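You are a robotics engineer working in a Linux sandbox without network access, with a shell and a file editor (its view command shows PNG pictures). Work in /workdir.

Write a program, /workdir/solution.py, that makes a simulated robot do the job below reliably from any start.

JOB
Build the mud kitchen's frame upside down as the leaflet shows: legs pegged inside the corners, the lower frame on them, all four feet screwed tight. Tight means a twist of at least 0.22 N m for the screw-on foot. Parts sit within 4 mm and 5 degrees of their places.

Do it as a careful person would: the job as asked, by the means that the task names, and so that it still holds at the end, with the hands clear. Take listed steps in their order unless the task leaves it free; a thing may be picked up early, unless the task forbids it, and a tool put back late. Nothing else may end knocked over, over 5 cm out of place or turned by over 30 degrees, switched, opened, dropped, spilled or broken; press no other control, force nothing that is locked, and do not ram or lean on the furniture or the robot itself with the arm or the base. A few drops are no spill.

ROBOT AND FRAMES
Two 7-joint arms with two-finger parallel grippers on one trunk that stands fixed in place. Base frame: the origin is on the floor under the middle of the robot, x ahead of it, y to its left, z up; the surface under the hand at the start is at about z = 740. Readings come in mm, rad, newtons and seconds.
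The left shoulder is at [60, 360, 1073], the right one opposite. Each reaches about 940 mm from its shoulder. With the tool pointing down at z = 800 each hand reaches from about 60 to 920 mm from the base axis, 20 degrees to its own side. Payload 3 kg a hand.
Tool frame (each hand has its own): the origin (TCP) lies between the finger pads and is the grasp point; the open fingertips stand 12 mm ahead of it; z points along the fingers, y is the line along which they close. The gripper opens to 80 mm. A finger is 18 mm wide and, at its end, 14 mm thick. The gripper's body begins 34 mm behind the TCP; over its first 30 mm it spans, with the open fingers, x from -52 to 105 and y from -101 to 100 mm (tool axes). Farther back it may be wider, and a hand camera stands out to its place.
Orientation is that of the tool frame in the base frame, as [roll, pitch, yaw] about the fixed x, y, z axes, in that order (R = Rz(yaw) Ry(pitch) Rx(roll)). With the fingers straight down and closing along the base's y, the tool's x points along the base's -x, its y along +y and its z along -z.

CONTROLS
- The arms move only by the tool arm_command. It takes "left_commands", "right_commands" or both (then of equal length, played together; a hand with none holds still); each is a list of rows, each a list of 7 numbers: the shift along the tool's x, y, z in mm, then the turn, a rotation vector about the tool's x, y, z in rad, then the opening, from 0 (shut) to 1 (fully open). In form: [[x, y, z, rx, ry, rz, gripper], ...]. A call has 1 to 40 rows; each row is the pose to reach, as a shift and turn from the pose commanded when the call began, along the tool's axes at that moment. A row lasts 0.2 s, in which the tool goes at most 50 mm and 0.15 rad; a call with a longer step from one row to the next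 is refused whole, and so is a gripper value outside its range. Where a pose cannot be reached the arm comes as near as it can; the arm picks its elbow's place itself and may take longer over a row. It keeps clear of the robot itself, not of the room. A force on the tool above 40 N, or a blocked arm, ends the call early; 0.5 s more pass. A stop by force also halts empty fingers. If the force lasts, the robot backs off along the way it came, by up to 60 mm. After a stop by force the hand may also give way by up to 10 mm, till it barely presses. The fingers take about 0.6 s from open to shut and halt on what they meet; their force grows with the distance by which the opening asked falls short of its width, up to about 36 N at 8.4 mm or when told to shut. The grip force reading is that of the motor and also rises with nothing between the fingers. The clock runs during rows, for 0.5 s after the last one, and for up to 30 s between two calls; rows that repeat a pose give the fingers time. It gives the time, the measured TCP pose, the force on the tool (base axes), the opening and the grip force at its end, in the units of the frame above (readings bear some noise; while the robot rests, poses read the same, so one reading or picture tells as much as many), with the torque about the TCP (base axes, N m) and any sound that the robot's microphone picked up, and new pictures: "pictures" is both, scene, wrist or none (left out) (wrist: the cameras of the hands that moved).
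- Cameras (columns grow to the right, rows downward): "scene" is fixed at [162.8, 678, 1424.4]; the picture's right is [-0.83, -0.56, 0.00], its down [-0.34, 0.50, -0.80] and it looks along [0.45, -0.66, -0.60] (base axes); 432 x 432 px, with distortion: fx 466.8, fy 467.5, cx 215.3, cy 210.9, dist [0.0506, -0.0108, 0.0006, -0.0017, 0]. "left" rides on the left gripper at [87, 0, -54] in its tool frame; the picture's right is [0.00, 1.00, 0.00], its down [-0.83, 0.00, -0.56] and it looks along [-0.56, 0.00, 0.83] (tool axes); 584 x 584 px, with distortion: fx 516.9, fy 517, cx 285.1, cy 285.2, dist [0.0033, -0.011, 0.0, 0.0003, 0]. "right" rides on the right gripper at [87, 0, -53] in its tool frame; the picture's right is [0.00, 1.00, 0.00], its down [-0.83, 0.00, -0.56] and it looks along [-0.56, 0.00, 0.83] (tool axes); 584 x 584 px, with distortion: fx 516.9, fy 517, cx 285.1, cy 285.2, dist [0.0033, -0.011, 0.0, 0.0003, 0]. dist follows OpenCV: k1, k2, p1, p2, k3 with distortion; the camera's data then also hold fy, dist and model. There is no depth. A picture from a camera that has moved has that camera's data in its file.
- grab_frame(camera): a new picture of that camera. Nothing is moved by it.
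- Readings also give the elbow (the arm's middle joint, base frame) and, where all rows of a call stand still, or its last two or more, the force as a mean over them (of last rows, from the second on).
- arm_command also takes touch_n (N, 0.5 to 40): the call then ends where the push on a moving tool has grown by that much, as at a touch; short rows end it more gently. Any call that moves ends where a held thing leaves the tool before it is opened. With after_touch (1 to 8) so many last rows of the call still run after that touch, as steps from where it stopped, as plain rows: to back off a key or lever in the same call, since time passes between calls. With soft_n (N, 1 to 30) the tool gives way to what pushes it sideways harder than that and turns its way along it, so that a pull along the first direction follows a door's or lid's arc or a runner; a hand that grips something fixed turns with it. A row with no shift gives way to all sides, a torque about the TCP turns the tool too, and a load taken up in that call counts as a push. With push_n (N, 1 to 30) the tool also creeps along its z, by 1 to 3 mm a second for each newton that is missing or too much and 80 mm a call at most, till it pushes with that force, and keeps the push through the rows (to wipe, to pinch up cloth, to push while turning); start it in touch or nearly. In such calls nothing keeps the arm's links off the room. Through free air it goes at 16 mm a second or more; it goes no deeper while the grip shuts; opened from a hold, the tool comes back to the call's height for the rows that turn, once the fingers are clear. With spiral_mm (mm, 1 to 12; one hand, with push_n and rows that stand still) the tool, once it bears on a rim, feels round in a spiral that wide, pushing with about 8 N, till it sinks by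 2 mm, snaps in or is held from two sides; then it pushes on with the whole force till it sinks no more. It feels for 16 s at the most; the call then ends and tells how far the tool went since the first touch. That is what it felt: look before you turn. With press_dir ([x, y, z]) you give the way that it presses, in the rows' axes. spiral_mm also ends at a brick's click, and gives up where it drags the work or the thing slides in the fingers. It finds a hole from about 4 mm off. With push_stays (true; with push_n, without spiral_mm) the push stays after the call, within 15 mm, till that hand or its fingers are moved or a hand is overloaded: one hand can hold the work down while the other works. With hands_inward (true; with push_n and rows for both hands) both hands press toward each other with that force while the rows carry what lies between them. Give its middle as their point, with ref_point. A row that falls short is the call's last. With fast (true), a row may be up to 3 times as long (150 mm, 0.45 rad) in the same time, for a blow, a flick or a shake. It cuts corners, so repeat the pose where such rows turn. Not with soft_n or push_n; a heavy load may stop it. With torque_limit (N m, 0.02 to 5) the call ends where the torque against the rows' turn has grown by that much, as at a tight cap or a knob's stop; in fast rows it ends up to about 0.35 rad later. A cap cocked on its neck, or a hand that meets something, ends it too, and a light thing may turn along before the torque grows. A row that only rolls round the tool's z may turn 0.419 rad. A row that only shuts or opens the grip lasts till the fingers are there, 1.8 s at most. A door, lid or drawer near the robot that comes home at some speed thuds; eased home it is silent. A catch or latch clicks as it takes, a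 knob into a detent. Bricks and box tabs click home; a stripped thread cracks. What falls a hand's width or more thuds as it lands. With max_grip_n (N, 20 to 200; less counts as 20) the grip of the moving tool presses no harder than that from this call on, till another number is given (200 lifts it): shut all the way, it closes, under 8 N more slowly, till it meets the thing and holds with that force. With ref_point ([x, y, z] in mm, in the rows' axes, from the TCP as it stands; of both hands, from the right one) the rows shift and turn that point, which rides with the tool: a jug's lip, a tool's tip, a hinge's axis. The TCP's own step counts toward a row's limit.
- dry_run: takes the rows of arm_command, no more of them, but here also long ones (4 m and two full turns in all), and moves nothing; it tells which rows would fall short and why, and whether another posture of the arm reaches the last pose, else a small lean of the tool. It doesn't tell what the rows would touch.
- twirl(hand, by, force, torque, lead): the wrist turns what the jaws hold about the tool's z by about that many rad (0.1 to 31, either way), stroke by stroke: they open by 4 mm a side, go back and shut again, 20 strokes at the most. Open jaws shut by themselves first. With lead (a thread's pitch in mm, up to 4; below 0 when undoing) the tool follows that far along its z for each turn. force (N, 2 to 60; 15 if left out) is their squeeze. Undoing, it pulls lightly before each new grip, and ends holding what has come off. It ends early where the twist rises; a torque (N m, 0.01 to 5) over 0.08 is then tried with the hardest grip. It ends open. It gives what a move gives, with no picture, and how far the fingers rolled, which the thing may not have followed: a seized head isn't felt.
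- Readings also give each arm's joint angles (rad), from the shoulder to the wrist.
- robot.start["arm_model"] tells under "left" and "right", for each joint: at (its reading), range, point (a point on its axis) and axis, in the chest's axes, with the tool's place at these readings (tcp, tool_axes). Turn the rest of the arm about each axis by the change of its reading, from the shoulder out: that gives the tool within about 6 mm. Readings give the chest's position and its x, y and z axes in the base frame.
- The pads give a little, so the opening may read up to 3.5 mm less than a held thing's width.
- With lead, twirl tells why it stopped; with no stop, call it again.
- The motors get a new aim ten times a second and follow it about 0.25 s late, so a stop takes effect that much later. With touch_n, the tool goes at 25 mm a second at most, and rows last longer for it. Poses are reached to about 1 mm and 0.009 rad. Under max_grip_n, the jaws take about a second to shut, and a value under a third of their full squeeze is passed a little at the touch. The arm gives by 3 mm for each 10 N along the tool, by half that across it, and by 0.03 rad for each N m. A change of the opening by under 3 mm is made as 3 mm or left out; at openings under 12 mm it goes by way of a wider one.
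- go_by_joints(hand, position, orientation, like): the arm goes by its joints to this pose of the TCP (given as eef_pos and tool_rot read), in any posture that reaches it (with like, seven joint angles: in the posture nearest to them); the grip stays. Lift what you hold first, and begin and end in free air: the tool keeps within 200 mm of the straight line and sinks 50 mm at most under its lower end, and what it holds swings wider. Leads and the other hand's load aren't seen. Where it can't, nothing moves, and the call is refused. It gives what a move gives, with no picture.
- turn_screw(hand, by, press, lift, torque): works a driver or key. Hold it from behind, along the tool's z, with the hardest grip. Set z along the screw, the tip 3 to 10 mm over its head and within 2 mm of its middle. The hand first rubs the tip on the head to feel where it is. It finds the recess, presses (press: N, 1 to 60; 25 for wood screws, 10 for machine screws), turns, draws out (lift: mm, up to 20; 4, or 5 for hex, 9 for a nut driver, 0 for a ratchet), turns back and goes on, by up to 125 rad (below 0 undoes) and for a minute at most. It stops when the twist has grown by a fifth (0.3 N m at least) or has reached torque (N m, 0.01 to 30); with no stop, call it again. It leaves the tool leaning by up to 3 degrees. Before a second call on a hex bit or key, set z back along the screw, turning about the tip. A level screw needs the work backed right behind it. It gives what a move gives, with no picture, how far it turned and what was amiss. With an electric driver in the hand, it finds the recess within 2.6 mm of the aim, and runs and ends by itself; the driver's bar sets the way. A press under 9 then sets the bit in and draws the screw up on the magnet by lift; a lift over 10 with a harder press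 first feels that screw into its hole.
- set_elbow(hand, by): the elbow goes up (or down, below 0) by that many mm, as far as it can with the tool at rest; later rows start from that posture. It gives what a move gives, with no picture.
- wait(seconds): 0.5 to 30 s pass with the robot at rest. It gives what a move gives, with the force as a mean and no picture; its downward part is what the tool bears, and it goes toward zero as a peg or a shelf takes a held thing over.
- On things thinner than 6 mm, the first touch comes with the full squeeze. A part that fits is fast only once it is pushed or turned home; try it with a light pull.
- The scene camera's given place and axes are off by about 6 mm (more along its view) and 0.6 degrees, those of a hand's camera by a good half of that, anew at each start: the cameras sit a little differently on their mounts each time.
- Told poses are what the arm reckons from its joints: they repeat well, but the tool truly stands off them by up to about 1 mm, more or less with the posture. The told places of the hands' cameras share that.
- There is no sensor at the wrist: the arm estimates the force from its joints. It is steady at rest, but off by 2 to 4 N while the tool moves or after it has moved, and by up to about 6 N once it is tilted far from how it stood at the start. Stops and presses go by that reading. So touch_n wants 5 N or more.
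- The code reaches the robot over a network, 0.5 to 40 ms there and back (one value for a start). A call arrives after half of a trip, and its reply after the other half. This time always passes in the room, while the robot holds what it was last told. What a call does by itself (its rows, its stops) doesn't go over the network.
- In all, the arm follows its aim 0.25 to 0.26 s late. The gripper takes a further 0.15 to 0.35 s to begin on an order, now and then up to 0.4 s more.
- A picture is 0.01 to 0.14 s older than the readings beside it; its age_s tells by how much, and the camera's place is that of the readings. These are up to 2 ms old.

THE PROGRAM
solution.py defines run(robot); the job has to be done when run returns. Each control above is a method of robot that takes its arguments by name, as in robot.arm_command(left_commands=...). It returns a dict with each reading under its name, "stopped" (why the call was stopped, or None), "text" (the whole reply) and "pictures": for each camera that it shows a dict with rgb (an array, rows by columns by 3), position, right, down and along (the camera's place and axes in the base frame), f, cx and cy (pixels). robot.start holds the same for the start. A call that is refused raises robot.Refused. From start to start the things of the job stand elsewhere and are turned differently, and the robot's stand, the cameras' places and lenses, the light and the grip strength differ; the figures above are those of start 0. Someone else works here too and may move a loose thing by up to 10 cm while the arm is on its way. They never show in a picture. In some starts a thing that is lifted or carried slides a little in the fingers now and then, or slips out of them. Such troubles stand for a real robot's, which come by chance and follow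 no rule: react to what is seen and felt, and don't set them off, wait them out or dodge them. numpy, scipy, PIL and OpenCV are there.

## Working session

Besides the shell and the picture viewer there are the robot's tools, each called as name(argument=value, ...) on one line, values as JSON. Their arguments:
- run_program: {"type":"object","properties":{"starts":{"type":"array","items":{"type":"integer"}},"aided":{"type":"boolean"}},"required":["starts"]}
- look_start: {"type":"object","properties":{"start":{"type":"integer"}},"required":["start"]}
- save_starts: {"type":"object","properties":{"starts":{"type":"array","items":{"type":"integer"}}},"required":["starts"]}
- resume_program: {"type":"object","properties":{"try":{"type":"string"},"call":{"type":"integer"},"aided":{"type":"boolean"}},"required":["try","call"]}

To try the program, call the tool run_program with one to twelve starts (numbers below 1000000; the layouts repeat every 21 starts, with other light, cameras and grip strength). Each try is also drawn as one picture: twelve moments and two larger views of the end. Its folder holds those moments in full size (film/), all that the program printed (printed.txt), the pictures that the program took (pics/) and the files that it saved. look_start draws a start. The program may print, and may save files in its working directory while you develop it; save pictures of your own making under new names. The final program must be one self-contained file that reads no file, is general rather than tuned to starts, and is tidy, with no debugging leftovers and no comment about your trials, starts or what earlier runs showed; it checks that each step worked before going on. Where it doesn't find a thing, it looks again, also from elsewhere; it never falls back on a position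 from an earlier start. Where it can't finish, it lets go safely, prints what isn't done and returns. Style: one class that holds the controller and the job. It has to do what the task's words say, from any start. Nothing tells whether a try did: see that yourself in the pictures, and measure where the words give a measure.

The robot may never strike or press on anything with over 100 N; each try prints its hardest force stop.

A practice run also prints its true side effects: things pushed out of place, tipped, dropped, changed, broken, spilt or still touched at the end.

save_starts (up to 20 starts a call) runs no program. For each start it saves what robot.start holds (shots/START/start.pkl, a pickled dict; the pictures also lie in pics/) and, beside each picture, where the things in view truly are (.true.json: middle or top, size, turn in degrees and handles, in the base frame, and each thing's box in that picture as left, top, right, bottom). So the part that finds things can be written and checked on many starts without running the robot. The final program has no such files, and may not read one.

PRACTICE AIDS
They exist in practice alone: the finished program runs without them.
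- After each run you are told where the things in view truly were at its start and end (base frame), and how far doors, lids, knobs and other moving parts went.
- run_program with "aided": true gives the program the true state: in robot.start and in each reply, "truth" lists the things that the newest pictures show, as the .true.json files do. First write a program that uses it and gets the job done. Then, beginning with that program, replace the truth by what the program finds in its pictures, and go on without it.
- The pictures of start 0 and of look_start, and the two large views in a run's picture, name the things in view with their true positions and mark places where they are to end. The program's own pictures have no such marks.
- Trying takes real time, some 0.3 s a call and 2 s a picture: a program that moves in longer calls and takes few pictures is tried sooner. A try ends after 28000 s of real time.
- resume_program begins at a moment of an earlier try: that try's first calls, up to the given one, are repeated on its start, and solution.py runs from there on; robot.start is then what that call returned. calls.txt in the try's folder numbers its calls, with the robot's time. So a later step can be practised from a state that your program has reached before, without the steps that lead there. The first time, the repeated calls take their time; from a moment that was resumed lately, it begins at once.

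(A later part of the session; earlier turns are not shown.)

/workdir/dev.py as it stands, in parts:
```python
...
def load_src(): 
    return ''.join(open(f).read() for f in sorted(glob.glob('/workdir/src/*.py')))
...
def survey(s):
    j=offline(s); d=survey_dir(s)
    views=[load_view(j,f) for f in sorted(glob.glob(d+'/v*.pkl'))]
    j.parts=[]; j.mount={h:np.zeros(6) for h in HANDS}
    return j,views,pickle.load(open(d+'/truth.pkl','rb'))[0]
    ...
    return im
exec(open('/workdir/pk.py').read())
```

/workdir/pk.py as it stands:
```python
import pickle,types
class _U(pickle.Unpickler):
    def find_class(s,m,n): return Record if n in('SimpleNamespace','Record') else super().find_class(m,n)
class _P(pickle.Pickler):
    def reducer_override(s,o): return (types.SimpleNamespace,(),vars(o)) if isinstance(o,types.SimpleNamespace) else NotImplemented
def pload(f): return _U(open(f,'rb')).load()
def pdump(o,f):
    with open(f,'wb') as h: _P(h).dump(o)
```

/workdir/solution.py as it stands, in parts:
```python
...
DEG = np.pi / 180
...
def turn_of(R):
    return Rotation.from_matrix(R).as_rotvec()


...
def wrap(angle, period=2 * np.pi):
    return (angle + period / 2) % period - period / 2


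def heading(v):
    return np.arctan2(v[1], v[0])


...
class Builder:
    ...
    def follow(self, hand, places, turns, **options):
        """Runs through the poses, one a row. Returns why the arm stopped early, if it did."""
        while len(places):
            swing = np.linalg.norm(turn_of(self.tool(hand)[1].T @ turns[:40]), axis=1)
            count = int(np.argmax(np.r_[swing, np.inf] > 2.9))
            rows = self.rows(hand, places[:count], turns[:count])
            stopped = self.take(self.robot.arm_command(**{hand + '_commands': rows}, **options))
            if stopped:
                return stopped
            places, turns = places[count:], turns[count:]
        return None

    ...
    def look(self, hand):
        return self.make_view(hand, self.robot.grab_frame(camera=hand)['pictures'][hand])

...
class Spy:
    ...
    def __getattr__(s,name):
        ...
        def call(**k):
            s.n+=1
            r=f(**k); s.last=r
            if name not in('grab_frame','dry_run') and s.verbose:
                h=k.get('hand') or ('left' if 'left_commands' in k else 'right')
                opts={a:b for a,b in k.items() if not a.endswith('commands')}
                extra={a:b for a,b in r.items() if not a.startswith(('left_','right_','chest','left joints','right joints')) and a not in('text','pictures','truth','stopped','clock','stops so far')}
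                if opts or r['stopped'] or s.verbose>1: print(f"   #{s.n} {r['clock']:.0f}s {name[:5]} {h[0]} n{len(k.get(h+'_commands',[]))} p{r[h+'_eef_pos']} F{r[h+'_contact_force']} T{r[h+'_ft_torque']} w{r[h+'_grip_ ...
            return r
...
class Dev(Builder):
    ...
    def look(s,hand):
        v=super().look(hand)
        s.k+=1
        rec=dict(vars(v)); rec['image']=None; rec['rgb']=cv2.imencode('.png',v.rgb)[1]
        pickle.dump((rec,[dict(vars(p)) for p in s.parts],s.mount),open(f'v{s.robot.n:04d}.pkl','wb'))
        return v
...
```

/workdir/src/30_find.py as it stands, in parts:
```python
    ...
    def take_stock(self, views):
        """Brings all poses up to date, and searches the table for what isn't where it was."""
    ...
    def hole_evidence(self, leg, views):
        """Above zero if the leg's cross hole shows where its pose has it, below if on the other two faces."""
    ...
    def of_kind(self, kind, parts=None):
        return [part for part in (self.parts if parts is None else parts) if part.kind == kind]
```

View /workdir/tmp/a.png

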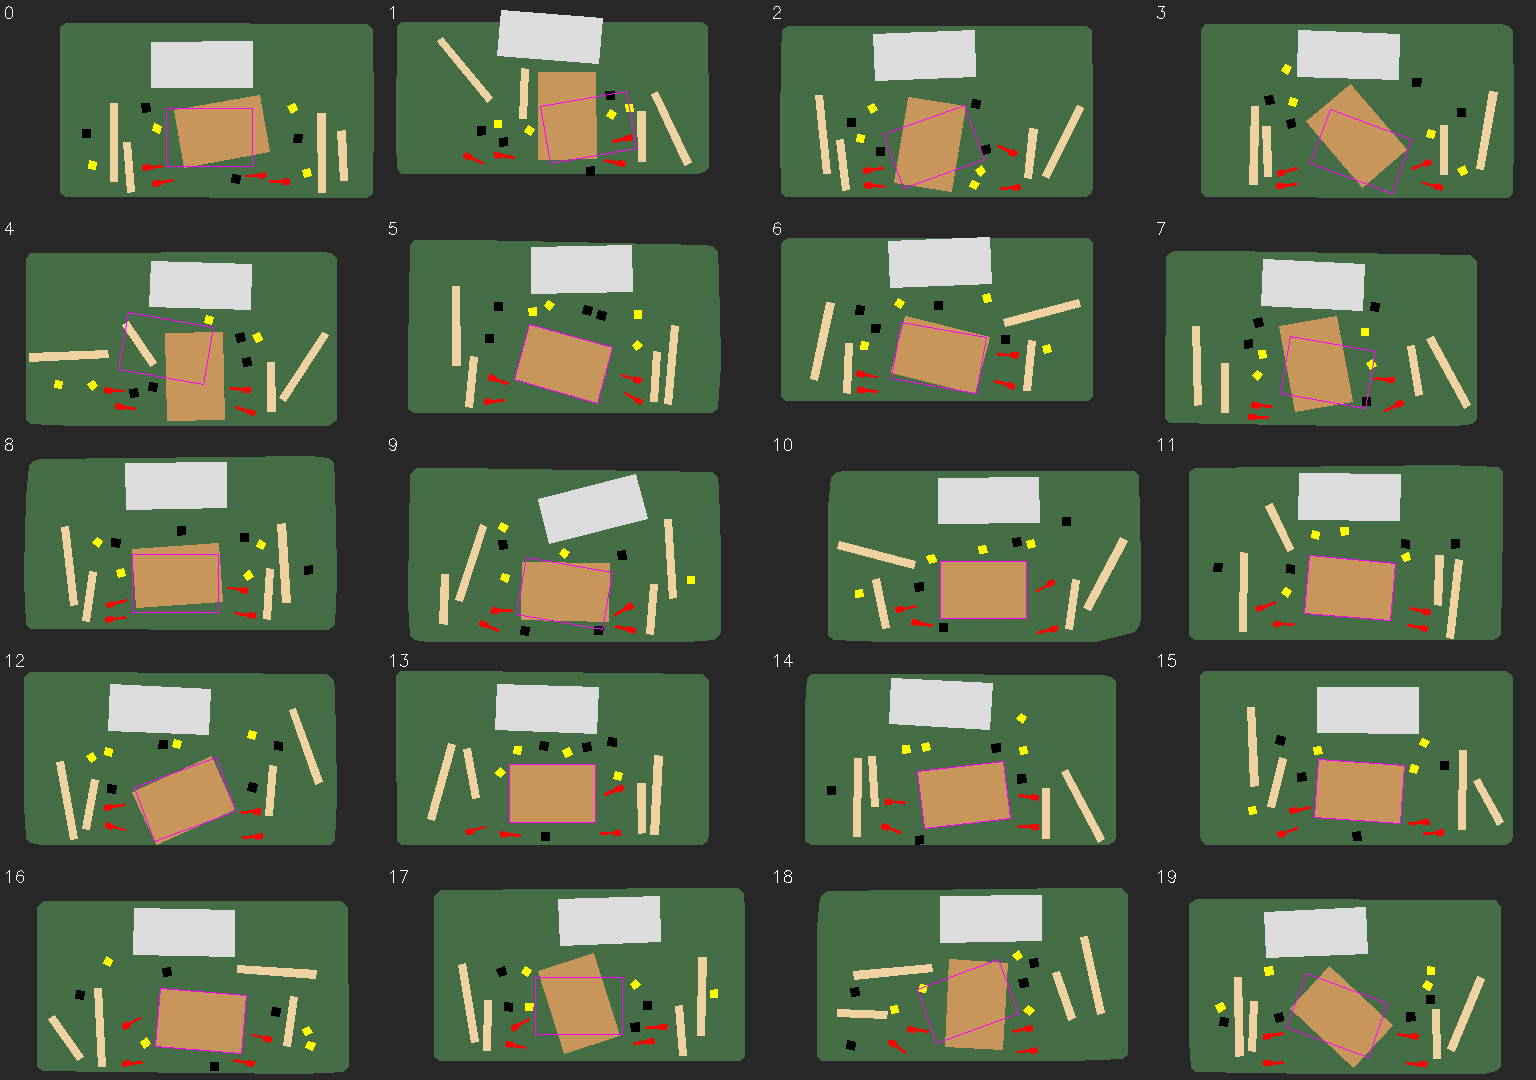

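```bash
cd /workdir; cat > src/70_run.py <<'E'

    def build(self):
        self.survey()
        for _ in range(60):
            if not self.next_step():
                break
E
cat > devtail.py <<'E'

import pickle, time, copy, types, traceback, sys
np.set_printoptions(precision=2,suppress=True,linewidth=170)
exec(open('/workdir/pk.py').read())
LOG=open('log.txt','w',buffering=1)
def log(*a): print(*a,file=LOG)
class Spy:
    def __init__(s,robot):
        s.r=robot; s.start=robot.start; s.n=0; s.Refused=robot.Refused; s.truth={}; s.last=robot.start
    def __getattr__(s,name):
        f=getattr(s.r,name)
        def call(**k):
            r=f(**k); s.n+=1; s.last=r
            for t in r.get('truth') or []: s.truth[t['name']]=t
            if name not in('grab_frame','dry_run'):
                h=k.get('hand') or ('left' if 'left_commands' in k else 'right')
                opts={a:b for a,b in k.items() if not a.endswith('commands') and a!='hand'}
                where='<'.join([x.name for x in traceback.extract_stack()[:-1] if x.name not in('follow','move','shift','travel','<module>')][::-1][:2])
                log(f" #{s.n} {r['clock']:.0f}s {where} {h[0]} n{len(k.get(h+'_commands',[]))} p{r[h+'_eef_pos']} F{r[h+'_contact_force']} w{r[h+'_grip_width']}",opts or '',('STOP '+r['stopped'][:70]) if r['stopped'] else '', ('SOUND '+str([(a,b) for a,b in r.items() if 'sound' in a or 'hear' in a])) if any('sound' in a or 'hear' in a for a in r) else '')
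            return r
        return call
class Dev(Builder):
    def __init__(s,robot,state=None):
        if state:
            vars(s).update(pload(state)); s.robot=Spy(robot); s.now=robot.start; s.robot.n=s.calls
        else: super().__init__(Spy(robot))
    def look(s,hand):
        v=super().look(hand)
        rec=dict(vars(v)); rec['image']=None; rec['rgb']=cv2.imencode('.jpg',v.rgb,[cv2.IMWRITE_JPEG_QUALITY,97,cv2.IMWRITE_JPEG_SAMPLING_FACTOR,0x111111])[1]; rec['truth']=s.robot.last.get('truth')
        pdump((rec,[dict(vars(p)) for p in s.parts],s.mount),f'v{s.robot.n:04d}.pkl')
        log(f' #{s.robot.n} look {hand[0]}','<'.join([x.name for x in traceback.extract_stack()[:-1]][::-1][:3]))
        return v
    def fit(s,parts,views,*a,**k):
        before=[(p.p.copy(),p.R.copy()) for p in parts]
        super().fit(parts,views,*a,**k)
        if len(views)==1 and len(parts)==1:
            p=parts[0]; log(f'    fit {p.kind} {p.p} d{p.p-before[0][0]} r{turn_of(p.R@before[0][1].T)/DEG} q{p.quality:.2f} n{p.support}')
    def state(s):
        s.calls=s.robot.n; pdump({k:v for k,v in vars(s).items() if k not in('robot','now')},f's{s.robot.n:04d}.pkl'); log('STATE',s.robot.n)
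    def next_step(s):
        s.state(); return super().next_step()
    def pick(s,part,way):
        log('PICK',part.kind,way.hand,part.p,'tilt %.0f'%np.degrees(np.arccos(np.clip(-(part.R@way.R)[2,2],-1,1))),'ease %.0f'%way.ease); super().pick(part,way)
    def put_down(s,hand,spot):
        log('PUT',spot.p); super().put_down(hand,spot)
    def inspect(s,hand,seat):
        super().inspect(hand,seat); log('INSPECT',seat.kind,seat.p,*seat.offset)
def run(robot):
    j=Dev(robot,STATE); t0=time.time()
    try:
        if STATE:
            for _ in range(STEPS):
                if not j.next_step(): break
        else: j.build()
    except Exception as e:
        print('FAIL',repr(e)[:200],'call',j.robot.n,'>'.join(f.name for f in traceback.extract_tb(e.__traceback__)[1:])); log(traceback.format_exc())
    j.state()
    print('seated',sum(s.part is not None for s in j.seats),'clock %.0f real %.0f'%(j.now['clock'],time.time()-t0))
E
cat > mk.sh <<'E'
# usage: mk.sh [statefile [steps]]
cd /workdir; (cat src/*.py devtail.py; if [ -n "$1" ]; then echo "STATE='$(realpath $1)'; STEPS=${2:-60}"; else echo "STATE=None"; fi) > solution.py; python3 -m py_compile solution.py
E
cat > tmp/t20.py <<'E'
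exec(open('/workdir/dev.py').read()); exec(load_src())
for s in map(int,sys.argv[1:]):
    j,views,truth=survey(s); t0=time.time()
    j.take_stock(views)
    out=[]
    for leg in j.of_kind('leg'):
        t=min((t for t in truth if 'leg' in t['name']),key=lambda t:np.linalg.norm(np.array(t['centre'])[:2]-leg.p[:2]))
        d=np.linalg.norm(np.array(t['centre'])[:2]-leg.p[:2])
        out.append('%.0f/%.0f/%.2f'%(d,np.degrees(wrap(heading(leg.R[:,0])-t['yaw']*DEG,np.pi)),j.hole_evidence(leg,views)))
    print(s,{k:len(j.of_kind(k)) for k in COUNT}==COUNT,out,'%.0fs'%(time.time()-t0),flush=True)
E
export OMP_NUM_THREADS=1 OPENBLAS_NUM_THREADS=1; (python3 tmp/t20.py 0 1 2 3 4 5 6 7 8 9 > tmp/o1 2>&1 &  python3 tmp/t20.py 10 11 12 13 14 15 16 17 18 19 > tmp/o2 2>&1; wait); cat tmp/o1 tmp/o2
```

```text
0 True ['0/0/1.08', '0/1/1.22', '1/0/0.69', '1/0/0.29'] 20s
1 True ['1/0/0.94', '2/0/0.87', '2/0/0.65', '2/1/1.16'] 20s
2 True ['1/-0/1.43', '2/0/0.51', '1/1/0.98', '1/-0/0.76'] 20s
3 True ['3/0/0.95', '2/1/1.49', '2/1/0.97', '3/-0/0.34'] 22s
4 True ['1/0/0.84', '1/-0/0.34', '0/0/0.62', '1/1/0.89'] 20s
5 True ['0/-0/1.05', '1/0/1.52', '1/0/1.31', '1/1/1.24'] 22s
6 True ['1/0/1.03', '2/0/0.88', '0/1/1.12', '1/1/1.29'] 22s
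7 True ['1/1/0.92', '1/1/0.70', '2/1/1.20', '1/0/0.89'] 20s
8 True ['1/1/1.17', '1/-0/1.33', '1/0/0.73', '0/-0/0.79'] 21s
9 True ['1/2/1.08', '2/1/0.63', '1/0/0.35', '1/1/0.54'] 20s
10 True ['2/0/0.85', '4/1/1.19', '3/0/0.83', '2/0/0.57'] 22s
11 True ['2/-0/0.92', '1/1/0.67', '1/1/1.48', '1/0/1.40'] 22s
12 True ['1/-0/1.29', '1/1/1.09', '1/1/1.41', '1/0/1.12'] 21s
13 True ['1/0/0.85', '1/0/0.94', '1/-0/0.65', '1/1/1.27'] 22s
14 True ['1/0/1.06', '1/1/1.58', '1/1/1.50', '0/0/1.25'] 20s
15 True ['1/-0/0.94', '1/0/0.67', '2/1/0.70', '2/0/1.15'] 21s
16 True ['0/2/1.46', '1/-0/0.62', '1/-1/0.42', '1/0/0.11'] 20s
17 True ['1/-0/1.28', '1/1/1.06', '1/1/0.78', '1/0/0.44'] 21s
18 True ['2/-0/0.79', '1/1/1.27', '1/-0/1.00', '1/1/0.96'] 20s
19 True ['1/1/1.19', '0/0/0.69', '1/1/1.26', '0/0/1.63'] 21s
```

```bash
cd /workdir; bash mk.sh
```

```text
(no output)
```

run_program(starts=[5,11,0], aided=true)

```text
start 5: the program ran to its end; ended at 149 s after 91 calls; force stops 0; side effects: fr foot2 is still touched; picture: runs/022_start5/film.png
truly, at the start (base frame, mm): upturned top frame middle [616.0, 4.0, 773.0], turned 74.0 degrees; pine leg middle [833.0, 133.0, 839.0], turned 92.0 degrees; red locking peg middle [460.0, 293.0, 751.0], turned -11.0 degrees; pine leg middle [693.0, -303.0, 839.0], turned 42.0 degrees; red locking peg middle [476.0, -285.0, 751.0], turned -46.0 degrees; pine leg middle [822.0, -305.0, 839.0], turned -89.0 degrees; red locking peg middle [557.0, -277.0, 751.0], turned -32.0 degrees; pine leg middle [859.0, 64.0, 839.0], turned 141.0 degrees; red locking peg middle [546.0, 275.0, 751.0], turned -34.0 degrees; long lower rail middle [773.0, 452.0, 749.0], turned 1.0 degrees; short lower rail middle [540.0, 387.0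, 749.0], turned -6.0 degrees; long lower rail middle [612.0, -446.0, 749.0], turned 175.0 degrees; short lower rail middle [563.0, -379.0, 749.0], turned -3.0 degrees; screw-on foot middle [855.0, 274.0, 750.0], turned 101.0 degrees; screw-on foot middle [818.0, -155.0, 750.0], turned -172.0 degrees; screw-on foot middle [838.0, -95.0, 750.0], turned 170.0 degrees
truly, at the end (base frame, mm): upturned top frame middle [616.0, 4.0, 773.0], turned 74.0 degrees; pine leg middle [833.0, 133.0, 839.0], turned 92.0 degrees; red locking peg middle [460.0, 293.0, 751.0], turned -11.0 degrees; pine leg middle [693.0, -303.0, 839.0], turned 42.0 degrees; red locking peg middle [476.0, -285.0, 751.0], turned -46.0 degrees; pine leg middle [822.0, -305.0, 839.0], turned -89.0 degrees; red locking peg middle [557.0, -277.0, 751.0], turned -32.0 degrees; pine leg middle [859.0, 64.0, 839.0], turned 141.0 degrees; red locking peg middle [546.0, 275.0, 751.0], turned -34.0 degrees; long lower rail middle [773.0, 452.0, 749.0], turned 1.0 degrees; short lower rail middle [540.0, 387.0, 749.0], turned -6.0 degrees; long lower rail middle [612.0, -446.0, 749.0], turned 175.0 degrees; short lower rail middle [563.0, -379.0, 749.0], turned -3.0 degrees; screw-on foot middle [809.0, 392.0, 750.0], turned 11.0 degrees; screw-on foot middle [810.0, -390.0, 750.0], turned -112.0 degrees; screw-on foot middle [838.0, -94.0, 782.0], turned 170.0 degrees
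FAIL Setback("the right hand didn't get through") call 91 build>next_step>next_step><genexpr>>park>bring>go
seated 0 clock 149 real 153

start 11: the program ran to its end; ended at 1239 s after 584 calls; force stops 0; side effects: none; picture: runs/022_start11/film.png
truly, at the start (base frame, mm): upturned top frame middle [580.0, -71.0, 773.0], turned -95.0 degrees; pine leg middle [565.0, 192.0, 839.0], turned 50.0 degrees; red locking peg middle [431.0, 203.0, 751.0], turned -17.0 degrees; pine leg middle [817.0, -51.0, 839.0], turned -178.0 degrees; red locking peg middle [418.0, -352.0, 751.0], turned -24.0 degrees; pine leg middle [709.0, -307.0, 839.0], turned 112.0 degrees; red locking peg middle [487.0, -364.0, 751.0], turned -26.0 degrees; pine leg middle [802.0, 72.0, 839.0], turned 168.0 degrees; red locking peg middle [507.0, 278.0, 751.0], turned 6.0 degrees; long lower rail middle [565.0, 371.0, 749.0], turned -1.0 degrees; short lower rail middle [833.0, 220.0, 749.0], turned 25.0 degrees; long lower rail middle [534.0, -508.0, 749.0], turned -6.0 degrees; short lower rail middle [614.0, -441.0, 749.0], turned -2.0 degrees; screw-on foot middle [667.0, 478.0, 750.0], turned -84.0 degrees; screw-on foot middle [764.0, -511.0, 750.0], turned 78.0 degrees; screw-on foot middle [764.0, -304.0, 750.0], turned 78.0 degrees
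truly, at the end (base frame, mm): upturned top frame middle [548.0, -44.0, 773.0], turned -104.0 degrees; pine leg middle [499.0, 121.0, 850.0], turned 74.0 degrees; red locking peg middle [502.0, 139.0, 780.0], turned -4.0 degrees; pine leg middle [598.0, -210.0, 850.0], turned -103.0 degrees; red locking peg middle [422.0, -185.0, 780.0], turned -5.0 degrees; pine leg middle [426.0, -167.0, 850.0], turned 74.0 degrees; red locking peg middle [592.0, -228.0, 780.0], turned -5.0 degrees; pine leg middle [670.0, 78.0, 850.0], turned 74.0 degrees; red locking peg middle [674.0, 97.0, 780.0], turned 158.0 degrees; long lower rail middle [462.0, -23.0, 929.0], turned -104.0 degrees; short lower rail middle [584.0, 100.0, 929.0], turned -14.0 degrees; long lower rail middle [635.0, -65.0, 929.0], turned 76.0 degrees; short lower rail middle [511.0, -189.0, 929.0], turned -15.0 degrees; screw-on foot middle [499.0, 121.0, 948.0], turned -6.0 degrees; screw-on foot middle [426.0, -167.0, 948.0], turned -87.0 degrees; screw-on foot middle [577.0, -189.0, 948.0], turned -17.0 degrees
FAIL Setback("the frame isn't where it was") call 584 build>next_step>next_step>fit_next>inspect>inspect>see_frame
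seated 16 clock 1240 real 2034

start 0: the program ran to its end; ended at 838 s after 541 calls; force stops 6, the hardest at 111 N; side effects: fr foot0 is still touched; picture: runs/022_start0/film.png
truly, at the start (base frame, mm): upturned top frame middle [685.0, -171.0, 773.0], turned -80.0 degrees; pine leg middle [697.0, 98.0, 839.0], turned -18.0 degrees; red locking peg middle [474.0, 74.0, 751.0], turned -4.0 degrees; pine leg middle [781.0, -468.0, 839.0], turned -64.0 degrees; red locking peg middle [475.0, -414.0, 751.0], turned -15.0 degrees; pine leg middle [510.0, -527.0, 839.0], turned -164.0 degrees; red locking peg middle [499.0, -314.0, 751.0], turned -13.0 degrees; pine leg middle [545.0, 367.0, 839.0], turned -10.0 degrees; red locking peg middle [536.0, 115.0, 751.0], turned -11.0 degrees; long lower rail middle [639.0, 277.0, 749.0], turned 0.0 degrees; short lower rail middle [536.0, 217.0, 749.0], turned -176.0 degrees; long lower rail middle [594.0, -588.0, 749.0], turned 0.0 degrees; short lower rail middle [582.0, -675.0, 749.0], turned 2.0 degrees; screw-on foot middle [784.0, 143.0, 750.0], turned -59.0 degrees; screw-on foot middle [655.0, -490.0, 750.0], turned 143.0 degrees; screw-on foot middle [486.0, -231.0, 750.0], turned -150.0 degrees
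truly, at the end (base frame, mm): upturned top frame middle [667.0, -113.0, 773.0], turned -91.0 degrees; pine leg middle [757.0, 35.0, 850.0], turned -91.0 degrees; red locking peg middle [581.0, 57.0, 780.0], turned 6.0 degrees; pine leg middle [754.0, -262.0, 849.0], turned -93.0 degrees; red locking peg middle [577.0, -282.0, 780.0], turned 7.0 degrees; pine leg middle [577.0, -260.0, 849.0], turned -92.0 degrees; red locking peg middle [753.0, -284.0, 780.0], turned 167.0 degrees; pine leg middle [580.0, 36.0, 850.0], turned -91.0 degrees; red locking peg middle [758.0, 55.0, 780.0], turned 7.0 degrees; long lower rail middle [579.0, -111.0, 929.0], turned 89.0 degrees; short lower rail middle [669.0, 37.0, 929.0], turned 180.0 degrees; long lower rail middle [755.0, -114.0, 929.0], turned 90.0 degrees; short lower rail middle [666.0, -261.0, 929.0], turned -1.0 degrees; screw-on foot middle [763.0, 10.0, 982.0], turned 41.0 degrees; screw-on foot middle [754.0, -262.0, 948.0], turned -23.0 degrees; screw-on foot middle [675.0, 393.0, 750.0], turned 50.0 degrees
FAIL Setback("the foot doesn't catch on its stud") call 541 build>next_step>next_step>fit_next>fit_foot
seated 14 clock 838 real 1045
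```

```bash
cd /workdir; grep -E "PICK|PUT|INSPECT|STOP|SOUND" runs/022_start0/log.txt | cut -c1-210 | head -90
```

```text
PICK foot left [ 486.37 -231.76  740.16] tilt 0 ease 19
PUT [ 450. -210.  740.]
PICK foot left [784.12 143.02 740.16] tilt 30 ease 19
PUT [780. 180. 740.]
PICK frame right [ 684.64 -171.66  739.63] tilt 0 ease 30
PUT [ 660. -120.  740.]
PICK leg right [ 780.45 -467.78  740.04] tilt 0 ease 30
INSPECT leg [-148.5  -88.5   10. ] [ 0.04 -1.12 -0.9 ] [-0.16 -0.11 -0.35] 0.8928571428571429
PICK leg left [696.78  97.69 739.91] tilt 15 ease 30
 #114 188s carry<fit_leg l n9 p[748.0, 26.3, 915.2] F[-1.3, -0.8, 1.8] w30.0 {'touch_n': 8} STOP stopped in row 9 (left hand): the force on the tool changed by as much 
INSPECT leg [148.5 -88.5  10. ] [-1.55 -0.47 -1.58] [ 0.   -0.04 -0.11] 0.9071428571428571
PICK leg left [544.46 366.84 740.01] tilt 0 ease 30
INSPECT leg [148.5  88.5  10. ] [-1.03 -0.2  -1.82] [ 0.12 -0.65 -0.16] 0.85
PICK leg right [ 509.82 -527.17  740.03] tilt 0 ease 30
INSPECT leg [-148.5   88.5   10. ] [ 2.13 -1.05 -1.63] [-0.05 -0.33  0.69] 0.8928571428571429
PICK peg right [ 475.05 -428.58  750.62] tilt 14 ease 30
INSPECT peg [-180.    88.5   40. ] [-0.49 -1.09 -0.02] [ 0.03 -0.06  0.15] 0.4107142857142857
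PICK peg left [534.76 129.16 750.77] tilt 14 ease 29
INSPECT peg [180.  -88.5  40. ] [-0.51  1.51 -0.29] [-0.02  0.04  0.23] 0.4642857142857143
PICK peg left [471.66  87.33 750.74] tilt 14 ease 30
INSPECT peg [180.   88.5  40. ] [-0.21  1.47  0.99] [-0.07 -0.04 -0.13] 0.5
PICK peg right [ 499.76 -328.2   750.68] tilt 20 ease 9
INSPECT peg [-180.   -88.5   40. ] [-0.61 -1.69  0.  ] [ 0.02 -0.11 -0.15] 0.5178571428571429
PICK long rail left [638.62 276.99 748.79] tilt 0 ease 30
INSPECT long rail [  0.   88.5 189. ] [-0.75 -1.52 -1.62] [-0.05  0.36 -0.03] 0.9285714285714286
PICK long rail right [ 593.6  -588.37  748.92] tilt 0 ease 30
INSPECT long rail [  0.  -88.5 189. ] [-0.32  0.56 -2.25] [-0.07 -0.4   0.  ] 0.9642857142857143
PICK short rail left [536.2  216.24 748.89] tilt 0 ease 30
 #319 468s engages<fit_rail l n4 p[630.9, 25.6, 945.8] F[-0.4, -0.2, 0.1] w29.4 {'touch_n': 6} STOP stopped in row 4 (left hand): the force on the tool changed by as much 
 #323 471s engages<fit_rail l n4 p[630.4, 22.8, 947.4] F[0.4, 0.6, 0.1] w29.4 {'touch_n': 6} STOP stopped in row 4 (left hand): the force on the tool changed by as much 
 #326 473s engages<fit_rail l n4 p[630.6, 27.8, 946.0] F[-0.7, 0.0, 1.0] w29.4 {'touch_n': 6} STOP stopped in row 4 (left hand): the force on the tool changed by as much 
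 #329 476s engages<fit_rail l n4 p[628.7, 25.6, 946.6] F[-0.3, 0.1, 0.2] w29.4 {'touch_n': 6} STOP stopped in row 4 (left hand): the force on the tool changed by as much 
 #335 480s carry<fit_rail l n3 p[633.4, 25.3, 938.2] F[-1.8, 1.4, 0.6] w29.4 {'touch_n': 7} STOP stopped in row 3 (left hand): the force on the tool changed by as much 
INSPECT short rail [148.5   0.  189. ] [-0.68  1.33 -0.53] [-0.05  0.57  0.01] 0.5
PICK short rail right [ 581.38 -675.14  749.03] tilt 0 ease 30
 #357 509s engages<fit_rail r n4 p[631.2, -270.0, 953.8] F[0.2, 0.0, -1.4] w29.4 {'touch_n': 6} STOP stopped in row 4 (right hand): the force on the tool changed by as muc 
 #362 513s engages<fit_rail r n4 p[632.2, -270.4, 946.8] F[-0.7, -0.1, -0.3] w29.4 {'touch_n': 6} STOP stopped in row 4 (right hand): the force on the tool changed by as muc 
 #365 515s engages<fit_rail r n4 p[632.8, -267.6, 947.8] F[-0.2, 1.1, -1.7] w29.4 {'touch_n': 6} STOP stopped in row 4 (right hand): the force on the tool changed by as muc 
INSPECT short rail [-148.5    0.   189. ] [-2.45  1.34 -2.62] [ 0.02  0.08 -0.14] 0.9905660377358491
PICK foot right [ 655.2  -490.19  739.99] tilt 0 ease 30
 #389 542s carry<fit_foot r n6 p[748.7, -271.1, 960.3] F[0.2, 0.9, -0.6] w32.2 {'touch_n': 5} STOP stopped in row 6 (right hand): the force on the tool changed by as muc 
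 #391 548s fit_foot<fit_next r n4 p[748.7, -271.5, 960.9] F[-1.1, -0.1, -2.5] w32.5 {'touch_n': 6} STOP stopped in row 4 (right hand): the force on the tool changed by as muc 
 #425 634s tighten<fit_foot r n0 p[749.2, -270.3, 951.2] F[0.1, -0.2, -0.6] w50.7 {'by': 12.0, 'lead': 1.25, 'force': 20, 'torque': 0.38} STOP the twist at the wrist rose to the torque asked for 
INSPECT foot [-148.5  -88.5  198. ] [ 0.46 -1.6  -2.13] [ 0.01  0.05 -0.  ] 0.8888888888888888
PICK foot right [ 448.76 -209.1   739.99] tilt 0 ease 30
 #443 661s carry<fit_foot r n6 p[570.9, -270.8, 961.2] F[0.8, -0.4, 0.2] w32.8 {'touch_n': 5} STOP stopped in row 6 (right hand): the force on the tool changed by as muc 
 #445 667s fit_foot<fit_next r n4 p[571.4, -271.0, 961.3] F[0.8, 0.8, -4.0] w33.0 {'touch_n': 6} STOP stopped in row 4 (right hand): the force on the tool changed by as muc 
 #479 762s tighten<fit_foot r n0 p[570.8, -270.5, 953.3] F[0.2, 0.6, -1.2] w51.0 {'by': 12.0, 'lead': 1.25, 'force': 20, 'torque': 0.38} STOP the twist at the wrist rose to the torque asked for 
INSPECT foot [-148.5   88.5  198. ] [ 0.22 -1.83 -2.58] [ 0.04 -0.08  0.  ] 0.8928571428571429
PICK foot left [778.88 179.94 739.99] tilt 0 ease 30
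 #498 791s carry<fit_foot l n6 p[749.8, 25.0, 964.2] F[-0.4, 1.3, 0.3] w32.2 {'touch_n': 5} STOP stopped in row 5 (left hand): the force on the tool changed by as much 
 #499 792s roll<fit_foot l n13 p[753.5, 41.2, 953.2] F[0.0, 0.5, -1.6] w31.4 {'push_n': 4, 'max_grip_n': 20} STOP stopped in row 2 (left hand): the force on the tool passed its limit a 
 #507 801s roll<fit_foot l n13 p[756.0, 37.4, 950.9] F[-0.7, 1.4, -0.8] w30.8 {'push_n': 4, 'max_grip_n': 20} STOP stopped in row 3 (left hand): the force on the tool passed its limit a 
 #515 809s roll<fit_foot l n13 p[753.0, 35.6, 950.3] F[-2.8, 1.4, 2.7] w30.8 {'push_n': 4, 'max_grip_n': 20} STOP stopped in row 2 (left hand): the force on the tool passed its limit a 
 #523 818s roll<fit_foot l n13 p[748.4, 32.9, 950.5] F[-1.3, 0.0, 4.3] w30.8 {'push_n': 4, 'max_grip_n': 20} STOP stopped in row 3 (left hand): the force on the tool passed its limit a 
 #531 826s roll<fit_foot l n13 p[752.4, 33.7, 950.6] F[-0.1, 0.0, 1.3] w30.8 {'push_n': 4, 'max_grip_n': 20} STOP stopped in row 3 (left hand): the force on the tool passed its limit a 
 #539 835s roll<fit_foot l n13 p[757.2, 24.4, 950.7] F[-0.7, 0.6, 1.7] w30.8 {'push_n': 4, 'max_grip_n': 20} STOP stopped in row 3 (left hand): the force on the tool passed its limit a 
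```

```bash
cd /workdir; sed -n '/#492 /,/#508 /p' runs/022_start0/log.txt | cut -c1-230; ls runs/022_start0 | grep -v '^v0' | head -40; sed -n '497,500p' runs/022_start0/calls.txt | cut -c1-400; grep -E "PICK|PUT|INSPECT|STOP|SOUND" runs/022_start11/log.txt | cut -c1-190 | tail -32
```

```text
 #492 look l check_load<pick<pick
    fit foot [781.45 179.79 771.19] d[ 1.27  0.73 -0.01] r[-0.  0.  0.] q1.00 n14
    fit foot [780.57 179.61 771.93] d[0.39 0.55 0.74] r[-0.17  0.56  0.  ] q1.00 n14
 #493 785s go<bring l n27 p[734.8, 96.3, 1016.5] F[0.0, 1.9, 0.3] w32.2   
 #494 788s go<bring l n11 p[713.7, 55.8, 986.6] F[1.0, 1.5, -0.7] w32.2   
 #495 look l check_load<bring<fit_foot
    fit foot [712.75  55.83 970.9 ] d[-0.24 -1.09 -0.  ] r[-0. -0. -0.] q1.00 n14
    fit foot [712.79  55.8  970.74] d[-0.2  -1.12 -0.16] r[-0.44 -0.58 -0.01] q1.00 n14
    fit leg [748.61  25.13 749.66] d[ 1.42 -1.68 -0.01] r[-0.01  0.04  0.37] q0.96 n89
 #496 789s carry<fit_foot l n2 p[749.4, 25.6, 978.9] F[-0.1, 0.0, -1.3] w32.2   
 #497 790s carry<fit_foot l n2 p[749.9, 24.6, 968.2] F[-0.6, 0.8, -0.1] w32.2   
 #498 791s carry<fit_foot l n6 p[749.8, 25.0, 964.2] F[-0.4, 1.3, 0.3] w32.2 {'touch_n': 5} STOP stopped in row 5 (left hand): the force on the tool changed by as much 
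 #499 792s roll<fit_foot l n13 p[753.5, 41.2, 953.2] F[0.0, 0.5, -1.6] w31.4 {'push_n': 4, 'max_grip_n': 20} STOP stopped in row 2 (left hand): the force on the tool passed its limit a 
 #500 794s fit_foot<fit_next l n4 p[753.5, 40.8, 960.2] F[-1.2, 0.5, 0.5] w31.4 {'touch_n': 6}  
 #501 795s fit_foot<fit_next l n3 p[753.3, 41.1, 980.2] F[-0.3, 0.6, -0.9] w31.4 {'max_grip_n': 200}  
 #502 796s go<bring l n4 p[716.3, 55.1, 986.6] F[-0.3, 0.6, -1.2] w31.4   
 #503 look l check_load<bring<fit_foot
    fit foot [715.13  55.14 970.89] d[-0.37  0.04 -0.  ] r[-0. -0. -0.] q0.93 n13
    fit foot [717.03  53.41 971.5 ] d[ 1.53 -1.69  0.61] r[-4.13 -4.66 -0.02] q1.00 n14
    fit leg [750.58  24.64 749.66] d[ 1.98 -0.49 -0.  ] r[0.   0.01 0.43] q0.29 n29
 #504 797s carry<fit_foot l n2 p[751.9, 24.1, 978.5] F[-0.5, 0.4, -0.8] w31.4   
 #505 798s carry<fit_foot l n2 p[752.4, 25.4, 967.8] F[-1.2, 0.0, -0.6] w31.4   
 #506 800s carry<fit_foot l n6 p[751.9, 24.3, 957.5] F[-0.5, 0.4, 0.3] w31.4 {'touch_n': 5}  
 #507 801s roll<fit_foot l n13 p[756.0, 37.4, 950.9] F[-0.7, 1.4, -0.8] w30.8 {'push_n': 4, 'max_grip_n': 20} STOP stopped in row 3 (left hand): the force on the tool passed its limit a 
 #508 802s fit_foot<fit_next l n4 p[756.4, 37.3, 958.2] F[1.1, 0.6, -2.0] w30.8 {'touch_n': 6}  
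calls.txt
film
film.png
log.txt
pics
printed.txt
s0034.pkl
s0050.pkl
s0066.pkl
s0083.pkl
s0100.pkl
s0118.pkl
s0135.pkl
s0153.pkl
s0176.pkl
s0200.pkl
s0223.pkl
s0247.pkl
s0274.pkl
s0300.pkl
s0339.pkl
s0375.pkl
s0429.pkl
s0483.pkl
s0541.pkl
solution.py
497 789.9 s arm_command
498 791.4 s arm_command
499 792.5 s arm_command
500 793.8 s arm_command
INSPECT peg [180.   88.5  40. ] [-0.65  1.48  0.25] [-0.01 -0.11 -0.04] 0.42857142857142855
PICK long rail left [564.31 370.84 748.95] tilt 0 ease 30
INSPECT long rail [  0.  -88.5 189. ] [-0.22  1.22 -0.41] [-0.16 -0.02 -0.1 ] 0.7945205479452054
PICK long rail right [ 535.77 -509.24  748.82] tilt 0 ease 30
INSPECT long rail [  0.   88.5 189. ] [ 0.5  -0.11  2.98] [ 0.29 -1.03  0.05] 0.9864864864864865
PICK short rail right [ 615.08 -442.01  748.81] tilt 0 ease 30
INSPECT short rail [148.5   0.  189. ] [ 0.17  0.63 -2.24] [-0.13 -0.55 -0.39] 0.9797979797979798
PICK short rail left [833.46 219.71 748.85] tilt 0 ease 19
 #351 488s carry<fit_rail l n3 p[565.3, 77.8, 940.8] F[0.4, -0.9, 1.2] w29.6 {'touch_n': 7} STOP stopped in row 3 (left hand): the force on the tool changed by as much 
 #352 489s carry<fit_rail l n3 p[564.6, 78.1, 941.2] F[0.2, -0.4, 2.5] w29.6 {'touch_n': 7} STOP stopped in row 3 (left hand): the force on the tool changed by as much 
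 #353 490s carry<fit_rail l n3 p[564.5, 77.8, 941.3] F[-0.1, -0.7, 3.0] w29.6 {'touch_n': 7} STOP stopped in row 3 (left hand): the force on the tool changed by as much 
INSPECT short rail [-148.5    0.   189. ] [-1.55  0.27  4.06] [0.25 2.21 0.86] 0.5277777777777778
PICK foot right [ 765.75 -511.54  740.22] tilt 0 ease 30
 #372 517s carry<fit_foot r n6 p[477.8, -213.6, 960.8] F[-1.0, -0.8, 1.8] w33.2 {'touch_n': 5} STOP stopped in row 6 (right hand): the force on the tool changed by as muc 
 #374 523s fit_foot<fit_next r n4 p[477.2, -214.3, 961.6] F[1.3, -0.9, -2.0] w33.2 {'touch_n': 6} STOP stopped in row 4 (right hand): the force on the tool changed by as muc 
 #408 610s tighten<fit_foot r n0 p[480.1, -210.5, 953.0] F[0.4, -2.0, -0.3] w50.6 {'by': 12.0, 'lead': 1.25, 'force': 20, 'torque': 0.38} STOP the twist at the wrist rose to the torque asked
INSPECT foot [148.5 -88.5 198. ] [-0.33  0.57  0.04] [-0.11 -0.06  0.  ] 0.9032258064516129
PICK foot left [659.78 239.62 739.99] tilt 0 ease 30
 #427 636s carry<fit_foot l n6 p[682.5, 67.1, 960.6] F[1.3, 0.7, 2.2] w32.8 {'touch_n': 5} STOP stopped in row 6 (left hand): the force on the tool changed by as much 
 #429 638s fit_foot<fit_next l n4 p[682.5, 66.9, 960.4] F[-0.9, 0.5, 4.3] w32.8 {'touch_n': 6} STOP stopped in row 2 (left hand): the force on the tool changed by as much 
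 #466 868s tighten<fit_foot l n0 p[679.2, 72.0, 951.2] F[-0.6, -0.4, 0.3] w51.8 {'by': 12.0, 'lead': 1.25, 'force': 20, 'torque': 0.38} STOP the twist at the wrist rose to the torque asked f
INSPECT foot [-148.5   88.5  198. ] [ 0.89 -0.55 -1.76] [-0.04  0.07  0.02] 0.8363636363636363
PICK foot left [666.64 477.26 740.06] tilt 0 ease 30
 #486 896s carry<fit_foot l n6 p[504.3, 85.5, 960.8] F[0.9, -1.7, 0.2] w33.0 {'touch_n': 5} STOP stopped in row 6 (left hand): the force on the tool changed by as much 
 #488 899s fit_foot<fit_next l n4 p[504.2, 85.8, 961.5] F[-0.8, -0.3, -1.1] w33.0 {'touch_n': 6} STOP stopped in row 4 (left hand): the force on the tool changed by as much 
 #525 1140s tighten<fit_foot l n0 p[504.4, 103.7, 951.5] F[-0.3, 0.2, 1.1] w51.6 {'by': 12.0, 'lead': 1.25, 'force': 20, 'torque': 0.38} STOP the twist at the wrist rose to the torque asked 
INSPECT foot [-148.5  -88.5  198. ] [-1.65 -0.7  -0.68] [ 0.06 -0.04 -0.  ] 0.13636363636363635
PICK foot right [ 809.55 -420.24  740.01] tilt 0 ease 30
 #544 1167s carry<fit_foot r n6 p[647.7, -226.2, 964.1] F[0.3, -0.1, 1.2] w32.8 {'touch_n': 5} STOP stopped in row 5 (right hand): the force on the tool changed by as muc 
 #546 1172s fit_foot<fit_next r n4 p[647.6, -225.6, 956.5] F[-1.4, 2.1, -0.4] w32.8 {'touch_n': 6} STOP stopped in row 4 (right hand): the force on the tool changed by as muc 
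 #580 1236s tighten<fit_foot r n0 p[649.4, -225.0, 945.9] F[0.8, -0.1, -0.7] w0.0 {'by': 12.0, 'lead': 1.25, 'force': 20, 'torque': 0.38} STOP the jaws are shut, and hold nothing 
    super().inspect(hand,seat); log('INSPECT',seat.kind,seat.p,*seat.offset)
```

View /workdir/runs/022_start11/film.png

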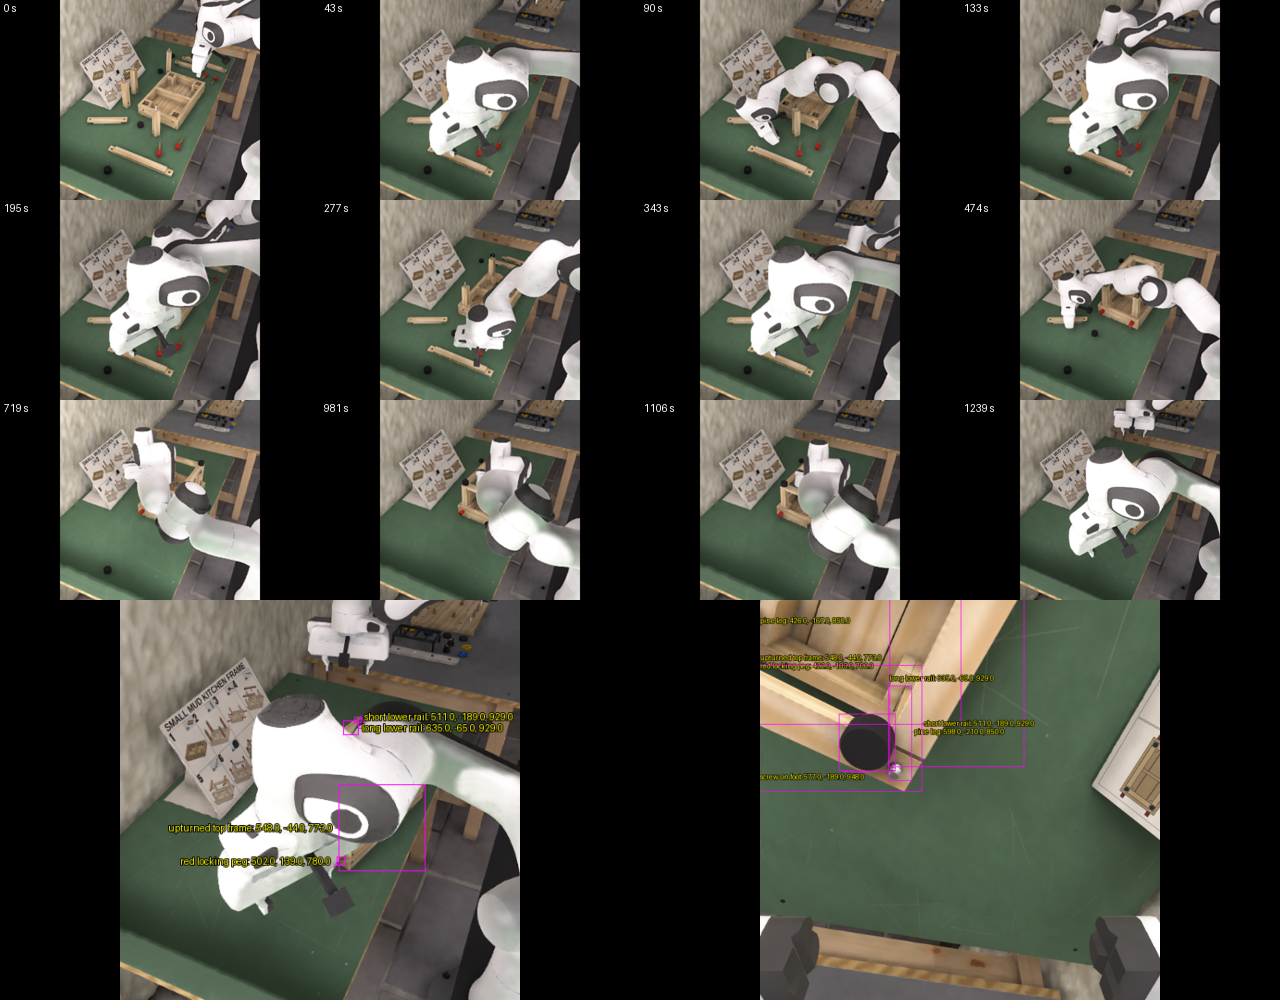

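```bash
cd /workdir; sed -n '/#427 /,/#445 /p' runs/022_start11/log.txt | cut -c1-150; sed -n '/#460 /,/#467 /p' runs/022_start11/log.txt | cut -c1-150; echo; sed -n '/#372 /,/#384 /p' runs/022_start11/log.txt | cut -c1-150; python3 - <<'E'
import pickle
for s in (0,11):
    st=pickle.load(open(f'/workdir/shots/{s}/start.pkl','rb'))
    for h in('left','right'): print(s,h,st['arm_model'][h]['range'])
E
```

```text
 #427 636s carry<fit_foot l n6 p[682.5, 67.1, 960.6] F[1.3, 0.7, 2.2] w32.8 {'touch_n': 5} STOP stopped in row 6 (left hand): the force on the tool ch
 #428 637s roll<fit_foot l n13 p[681.9, 67.0, 960.4] F[-2.7, -0.3, 6.2] w32.8 {'push_n': 4, 'max_grip_n': 20}  
 #429 638s fit_foot<fit_next l n4 p[682.5, 66.9, 960.4] F[-0.9, 0.5, 4.3] w32.8 {'touch_n': 6} STOP stopped in row 2 (left hand): the force on the too
 #430 638s fit_foot<fit_next l n1 p[682.5, 66.9, 960.4] F[-0.8, 0.6, 4.1] w32.8   
 #431 639s set_jaws<fit_foot l n1 p[682.6, 66.9, 960.5] F[-0.1, 1.1, 3.8] w44.8   
 #432 640s fit_foot<fit_next l n1 p[681.3, 67.9, 958.2] F[0.0, 0.9, 3.5] w44.8   
 #433 641s roll<fit_foot l n1 p[681.3, 67.9, 957.9] F[1.6, 0.5, 1.8] w44.8   
 #434 642s set_jaws<fit_foot l n1 p[681.3, 68.1, 958.5] F[1.0, 0.3, 2.4] w32.8   
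 #435 643s roll<fit_foot l n13 p[681.3, 68.1, 958.5] F[1.0, 0.2, 2.4] w32.8   
 #436 644s set_jaws<fit_foot l n1 p[681.4, 68.1, 958.5] F[1.1, 0.3, 2.4] w44.8   
 #437 645s fit_foot<fit_next l n1 p[682.3, 68.7, 957.4] F[1.8, 0.2, 2.5] w44.8   
 #438 646s roll<fit_foot l n1 p[682.3, 68.5, 957.5] F[2.0, 0.5, 2.3] w44.8   
 #439 647s set_jaws<fit_foot l n1 p[682.2, 68.5, 957.5] F[1.8, 0.2, 2.4] w33.4   
 #440 648s roll<fit_foot l n13 p[682.2, 68.6, 957.5] F[1.7, 0.1, 2.5] w33.4   
 #441 649s set_jaws<fit_foot l n1 p[682.3, 68.6, 957.5] F[1.9, 0.1, 2.5] w45.4   
 #442 650s fit_foot<fit_next l n1 p[681.5, 67.9, 957.0] F[1.9, 0.5, 2.6] w45.4   
 #443 650s roll<fit_foot l n1 p[681.5, 67.9, 957.1] F[1.7, 0.3, 2.9] w45.4   
 #444 651s set_jaws<fit_foot l n1 p[681.4, 67.9, 957.1] F[1.4, 0.4, 2.8] w33.4   
 #445 652s roll<fit_foot l n13 p[681.4, 67.9, 957.1] F[1.4, 0.3, 2.8] w33.2   
 #460 666s roll<fit_foot l n13 p[681.5, 68.0, 953.7] F[0.3, 0.0, 2.6] w33.2   
 #461 668s set_jaws<fit_foot l n1 p[681.5, 68.1, 953.7] F[0.4, -0.1, 2.8] w45.2   
 #462 670s set_jaws<tighten l n1 p[681.5, 68.0, 953.7] F[0.1, -0.1, 2.7] w33.2 {'max_grip_n': 200}  
 #463 719s tighten<fit_foot l n0 p[681.5, 69.6, 951.2] F[1.0, -0.8, 0.0] w51.2 {'by': 12.0, 'lead': 1.25, 'force': 20, 'torque': 0.38}  
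 #464 769s tighten<fit_foot l n0 p[684.0, 70.8, 950.5] F[2.5, 3.9, 2.0] w50.0 {'by': 12.0, 'lead': 1.25, 'force': 20, 'torque': 0.38}  
 #465 833s tighten<fit_foot l n0 p[679.6, 72.1, 951.0] F[0.9, 0.0, 1.0] w80.0 {'by': 12.0, 'lead': 1.25, 'force': 20, 'torque': 0.38}  
 #466 868s tighten<fit_foot l n0 p[679.2, 72.0, 951.2] F[-0.6, -0.4, 0.3] w51.8 {'by': 12.0, 'lead': 1.25, 'force': 20, 'torque': 0.38} STOP the twist
 #467 869s set_jaws<tighten l n1 p[679.2, 72.0, 951.1] F[-0.6, -0.2, 0.4] w54.8   

 #372 517s carry<fit_foot r n6 p[477.8, -213.6, 960.8] F[-1.0, -0.8, 1.8] w33.2 {'touch_n': 5} STOP stopped in row 6 (right hand): the force on the to
 #373 522s roll<fit_foot r n13 p[478.2, -214.8, 959.8] F[1.3, -0.9, 3.8] w33.2 {'push_n': 4, 'max_grip_n': 20}  
 #374 523s fit_foot<fit_next r n4 p[477.2, -214.3, 961.6] F[1.3, -0.9, -2.0] w33.2 {'touch_n': 6} STOP stopped in row 4 (right hand): the force on the
 #375 524s fit_foot<fit_next r n1 p[478.1, -213.9, 960.2] F[0.3, -0.9, -1.4] w33.2   
 #376 525s set_jaws<fit_foot r n1 p[478.2, -213.9, 960.3] F[0.6, -0.8, 0.5] w45.2   
 #377 525s fit_foot<fit_next r n1 p[480.1, -213.1, 958.3] F[-0.8, -0.2, 0.8] w45.2   
 #378 529s roll<fit_foot r n14 p[480.1, -212.3, 957.9] F[0.4, 0.1, 0.4] w45.2   
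 #379 530s set_jaws<fit_foot r n1 p[479.8, -212.4, 958.4] F[1.6, -0.3, 0.1] w33.6   
 #380 534s roll<fit_foot r n13 p[480.3, -213.3, 957.5] F[-1.5, 1.2, -0.2] w33.6   
 #381 535s set_jaws<fit_foot r n1 p[480.1, -213.4, 958.6] F[-0.9, -1.7, 0.4] w44.4   
 #382 535s fit_foot<fit_next r n1 p[479.8, -211.7, 957.0] F[0.4, -1.8, 0.7] w44.4   
 #383 538s roll<fit_foot r n13 p[480.3, -212.2, 956.6] F[-0.4, -0.5, -0.5] w44.4   
 #384 540s set_jaws<fit_foot r n1 p[480.2, -212.0, 956.6] F[-0.1, -1.0, 1.1] w32.8   
0 left [[-2.86234, 2.86234], [-1.72788, 1.72788], [-2.86234, 2.86234], [0.10472, 3.03687], [-2.86234, 2.86234], [-0.57596, 3.12414], [-3.64774, 2.07694]]
0 right [[-2.86234, 2.86234], [-1.72788, 1.72788], [-2.86234, 2.86234], [0.10472, 3.03687], [-2.86234, 2.86234], [-0.57596, 3.12414], [-3.64774, 2.07694]]
11 left [[-2.86234, 2.86234], [-1.72788, 1.72788], [-2.86234, 2.86234], [0.10472, 3.03687], [-2.86234, 2.86234], [-0.57596, 3.12414], [-3.64774, 2.07694]]
11 right [[-2.86234, 2.86234], [-1.72788, 1.72788], [-2.86234, 2.86234], [0.10472, 3.03687], [-2.86234, 2.86234], [-0.57596, 3.12414], [-3.64774, 2.07694]]
```

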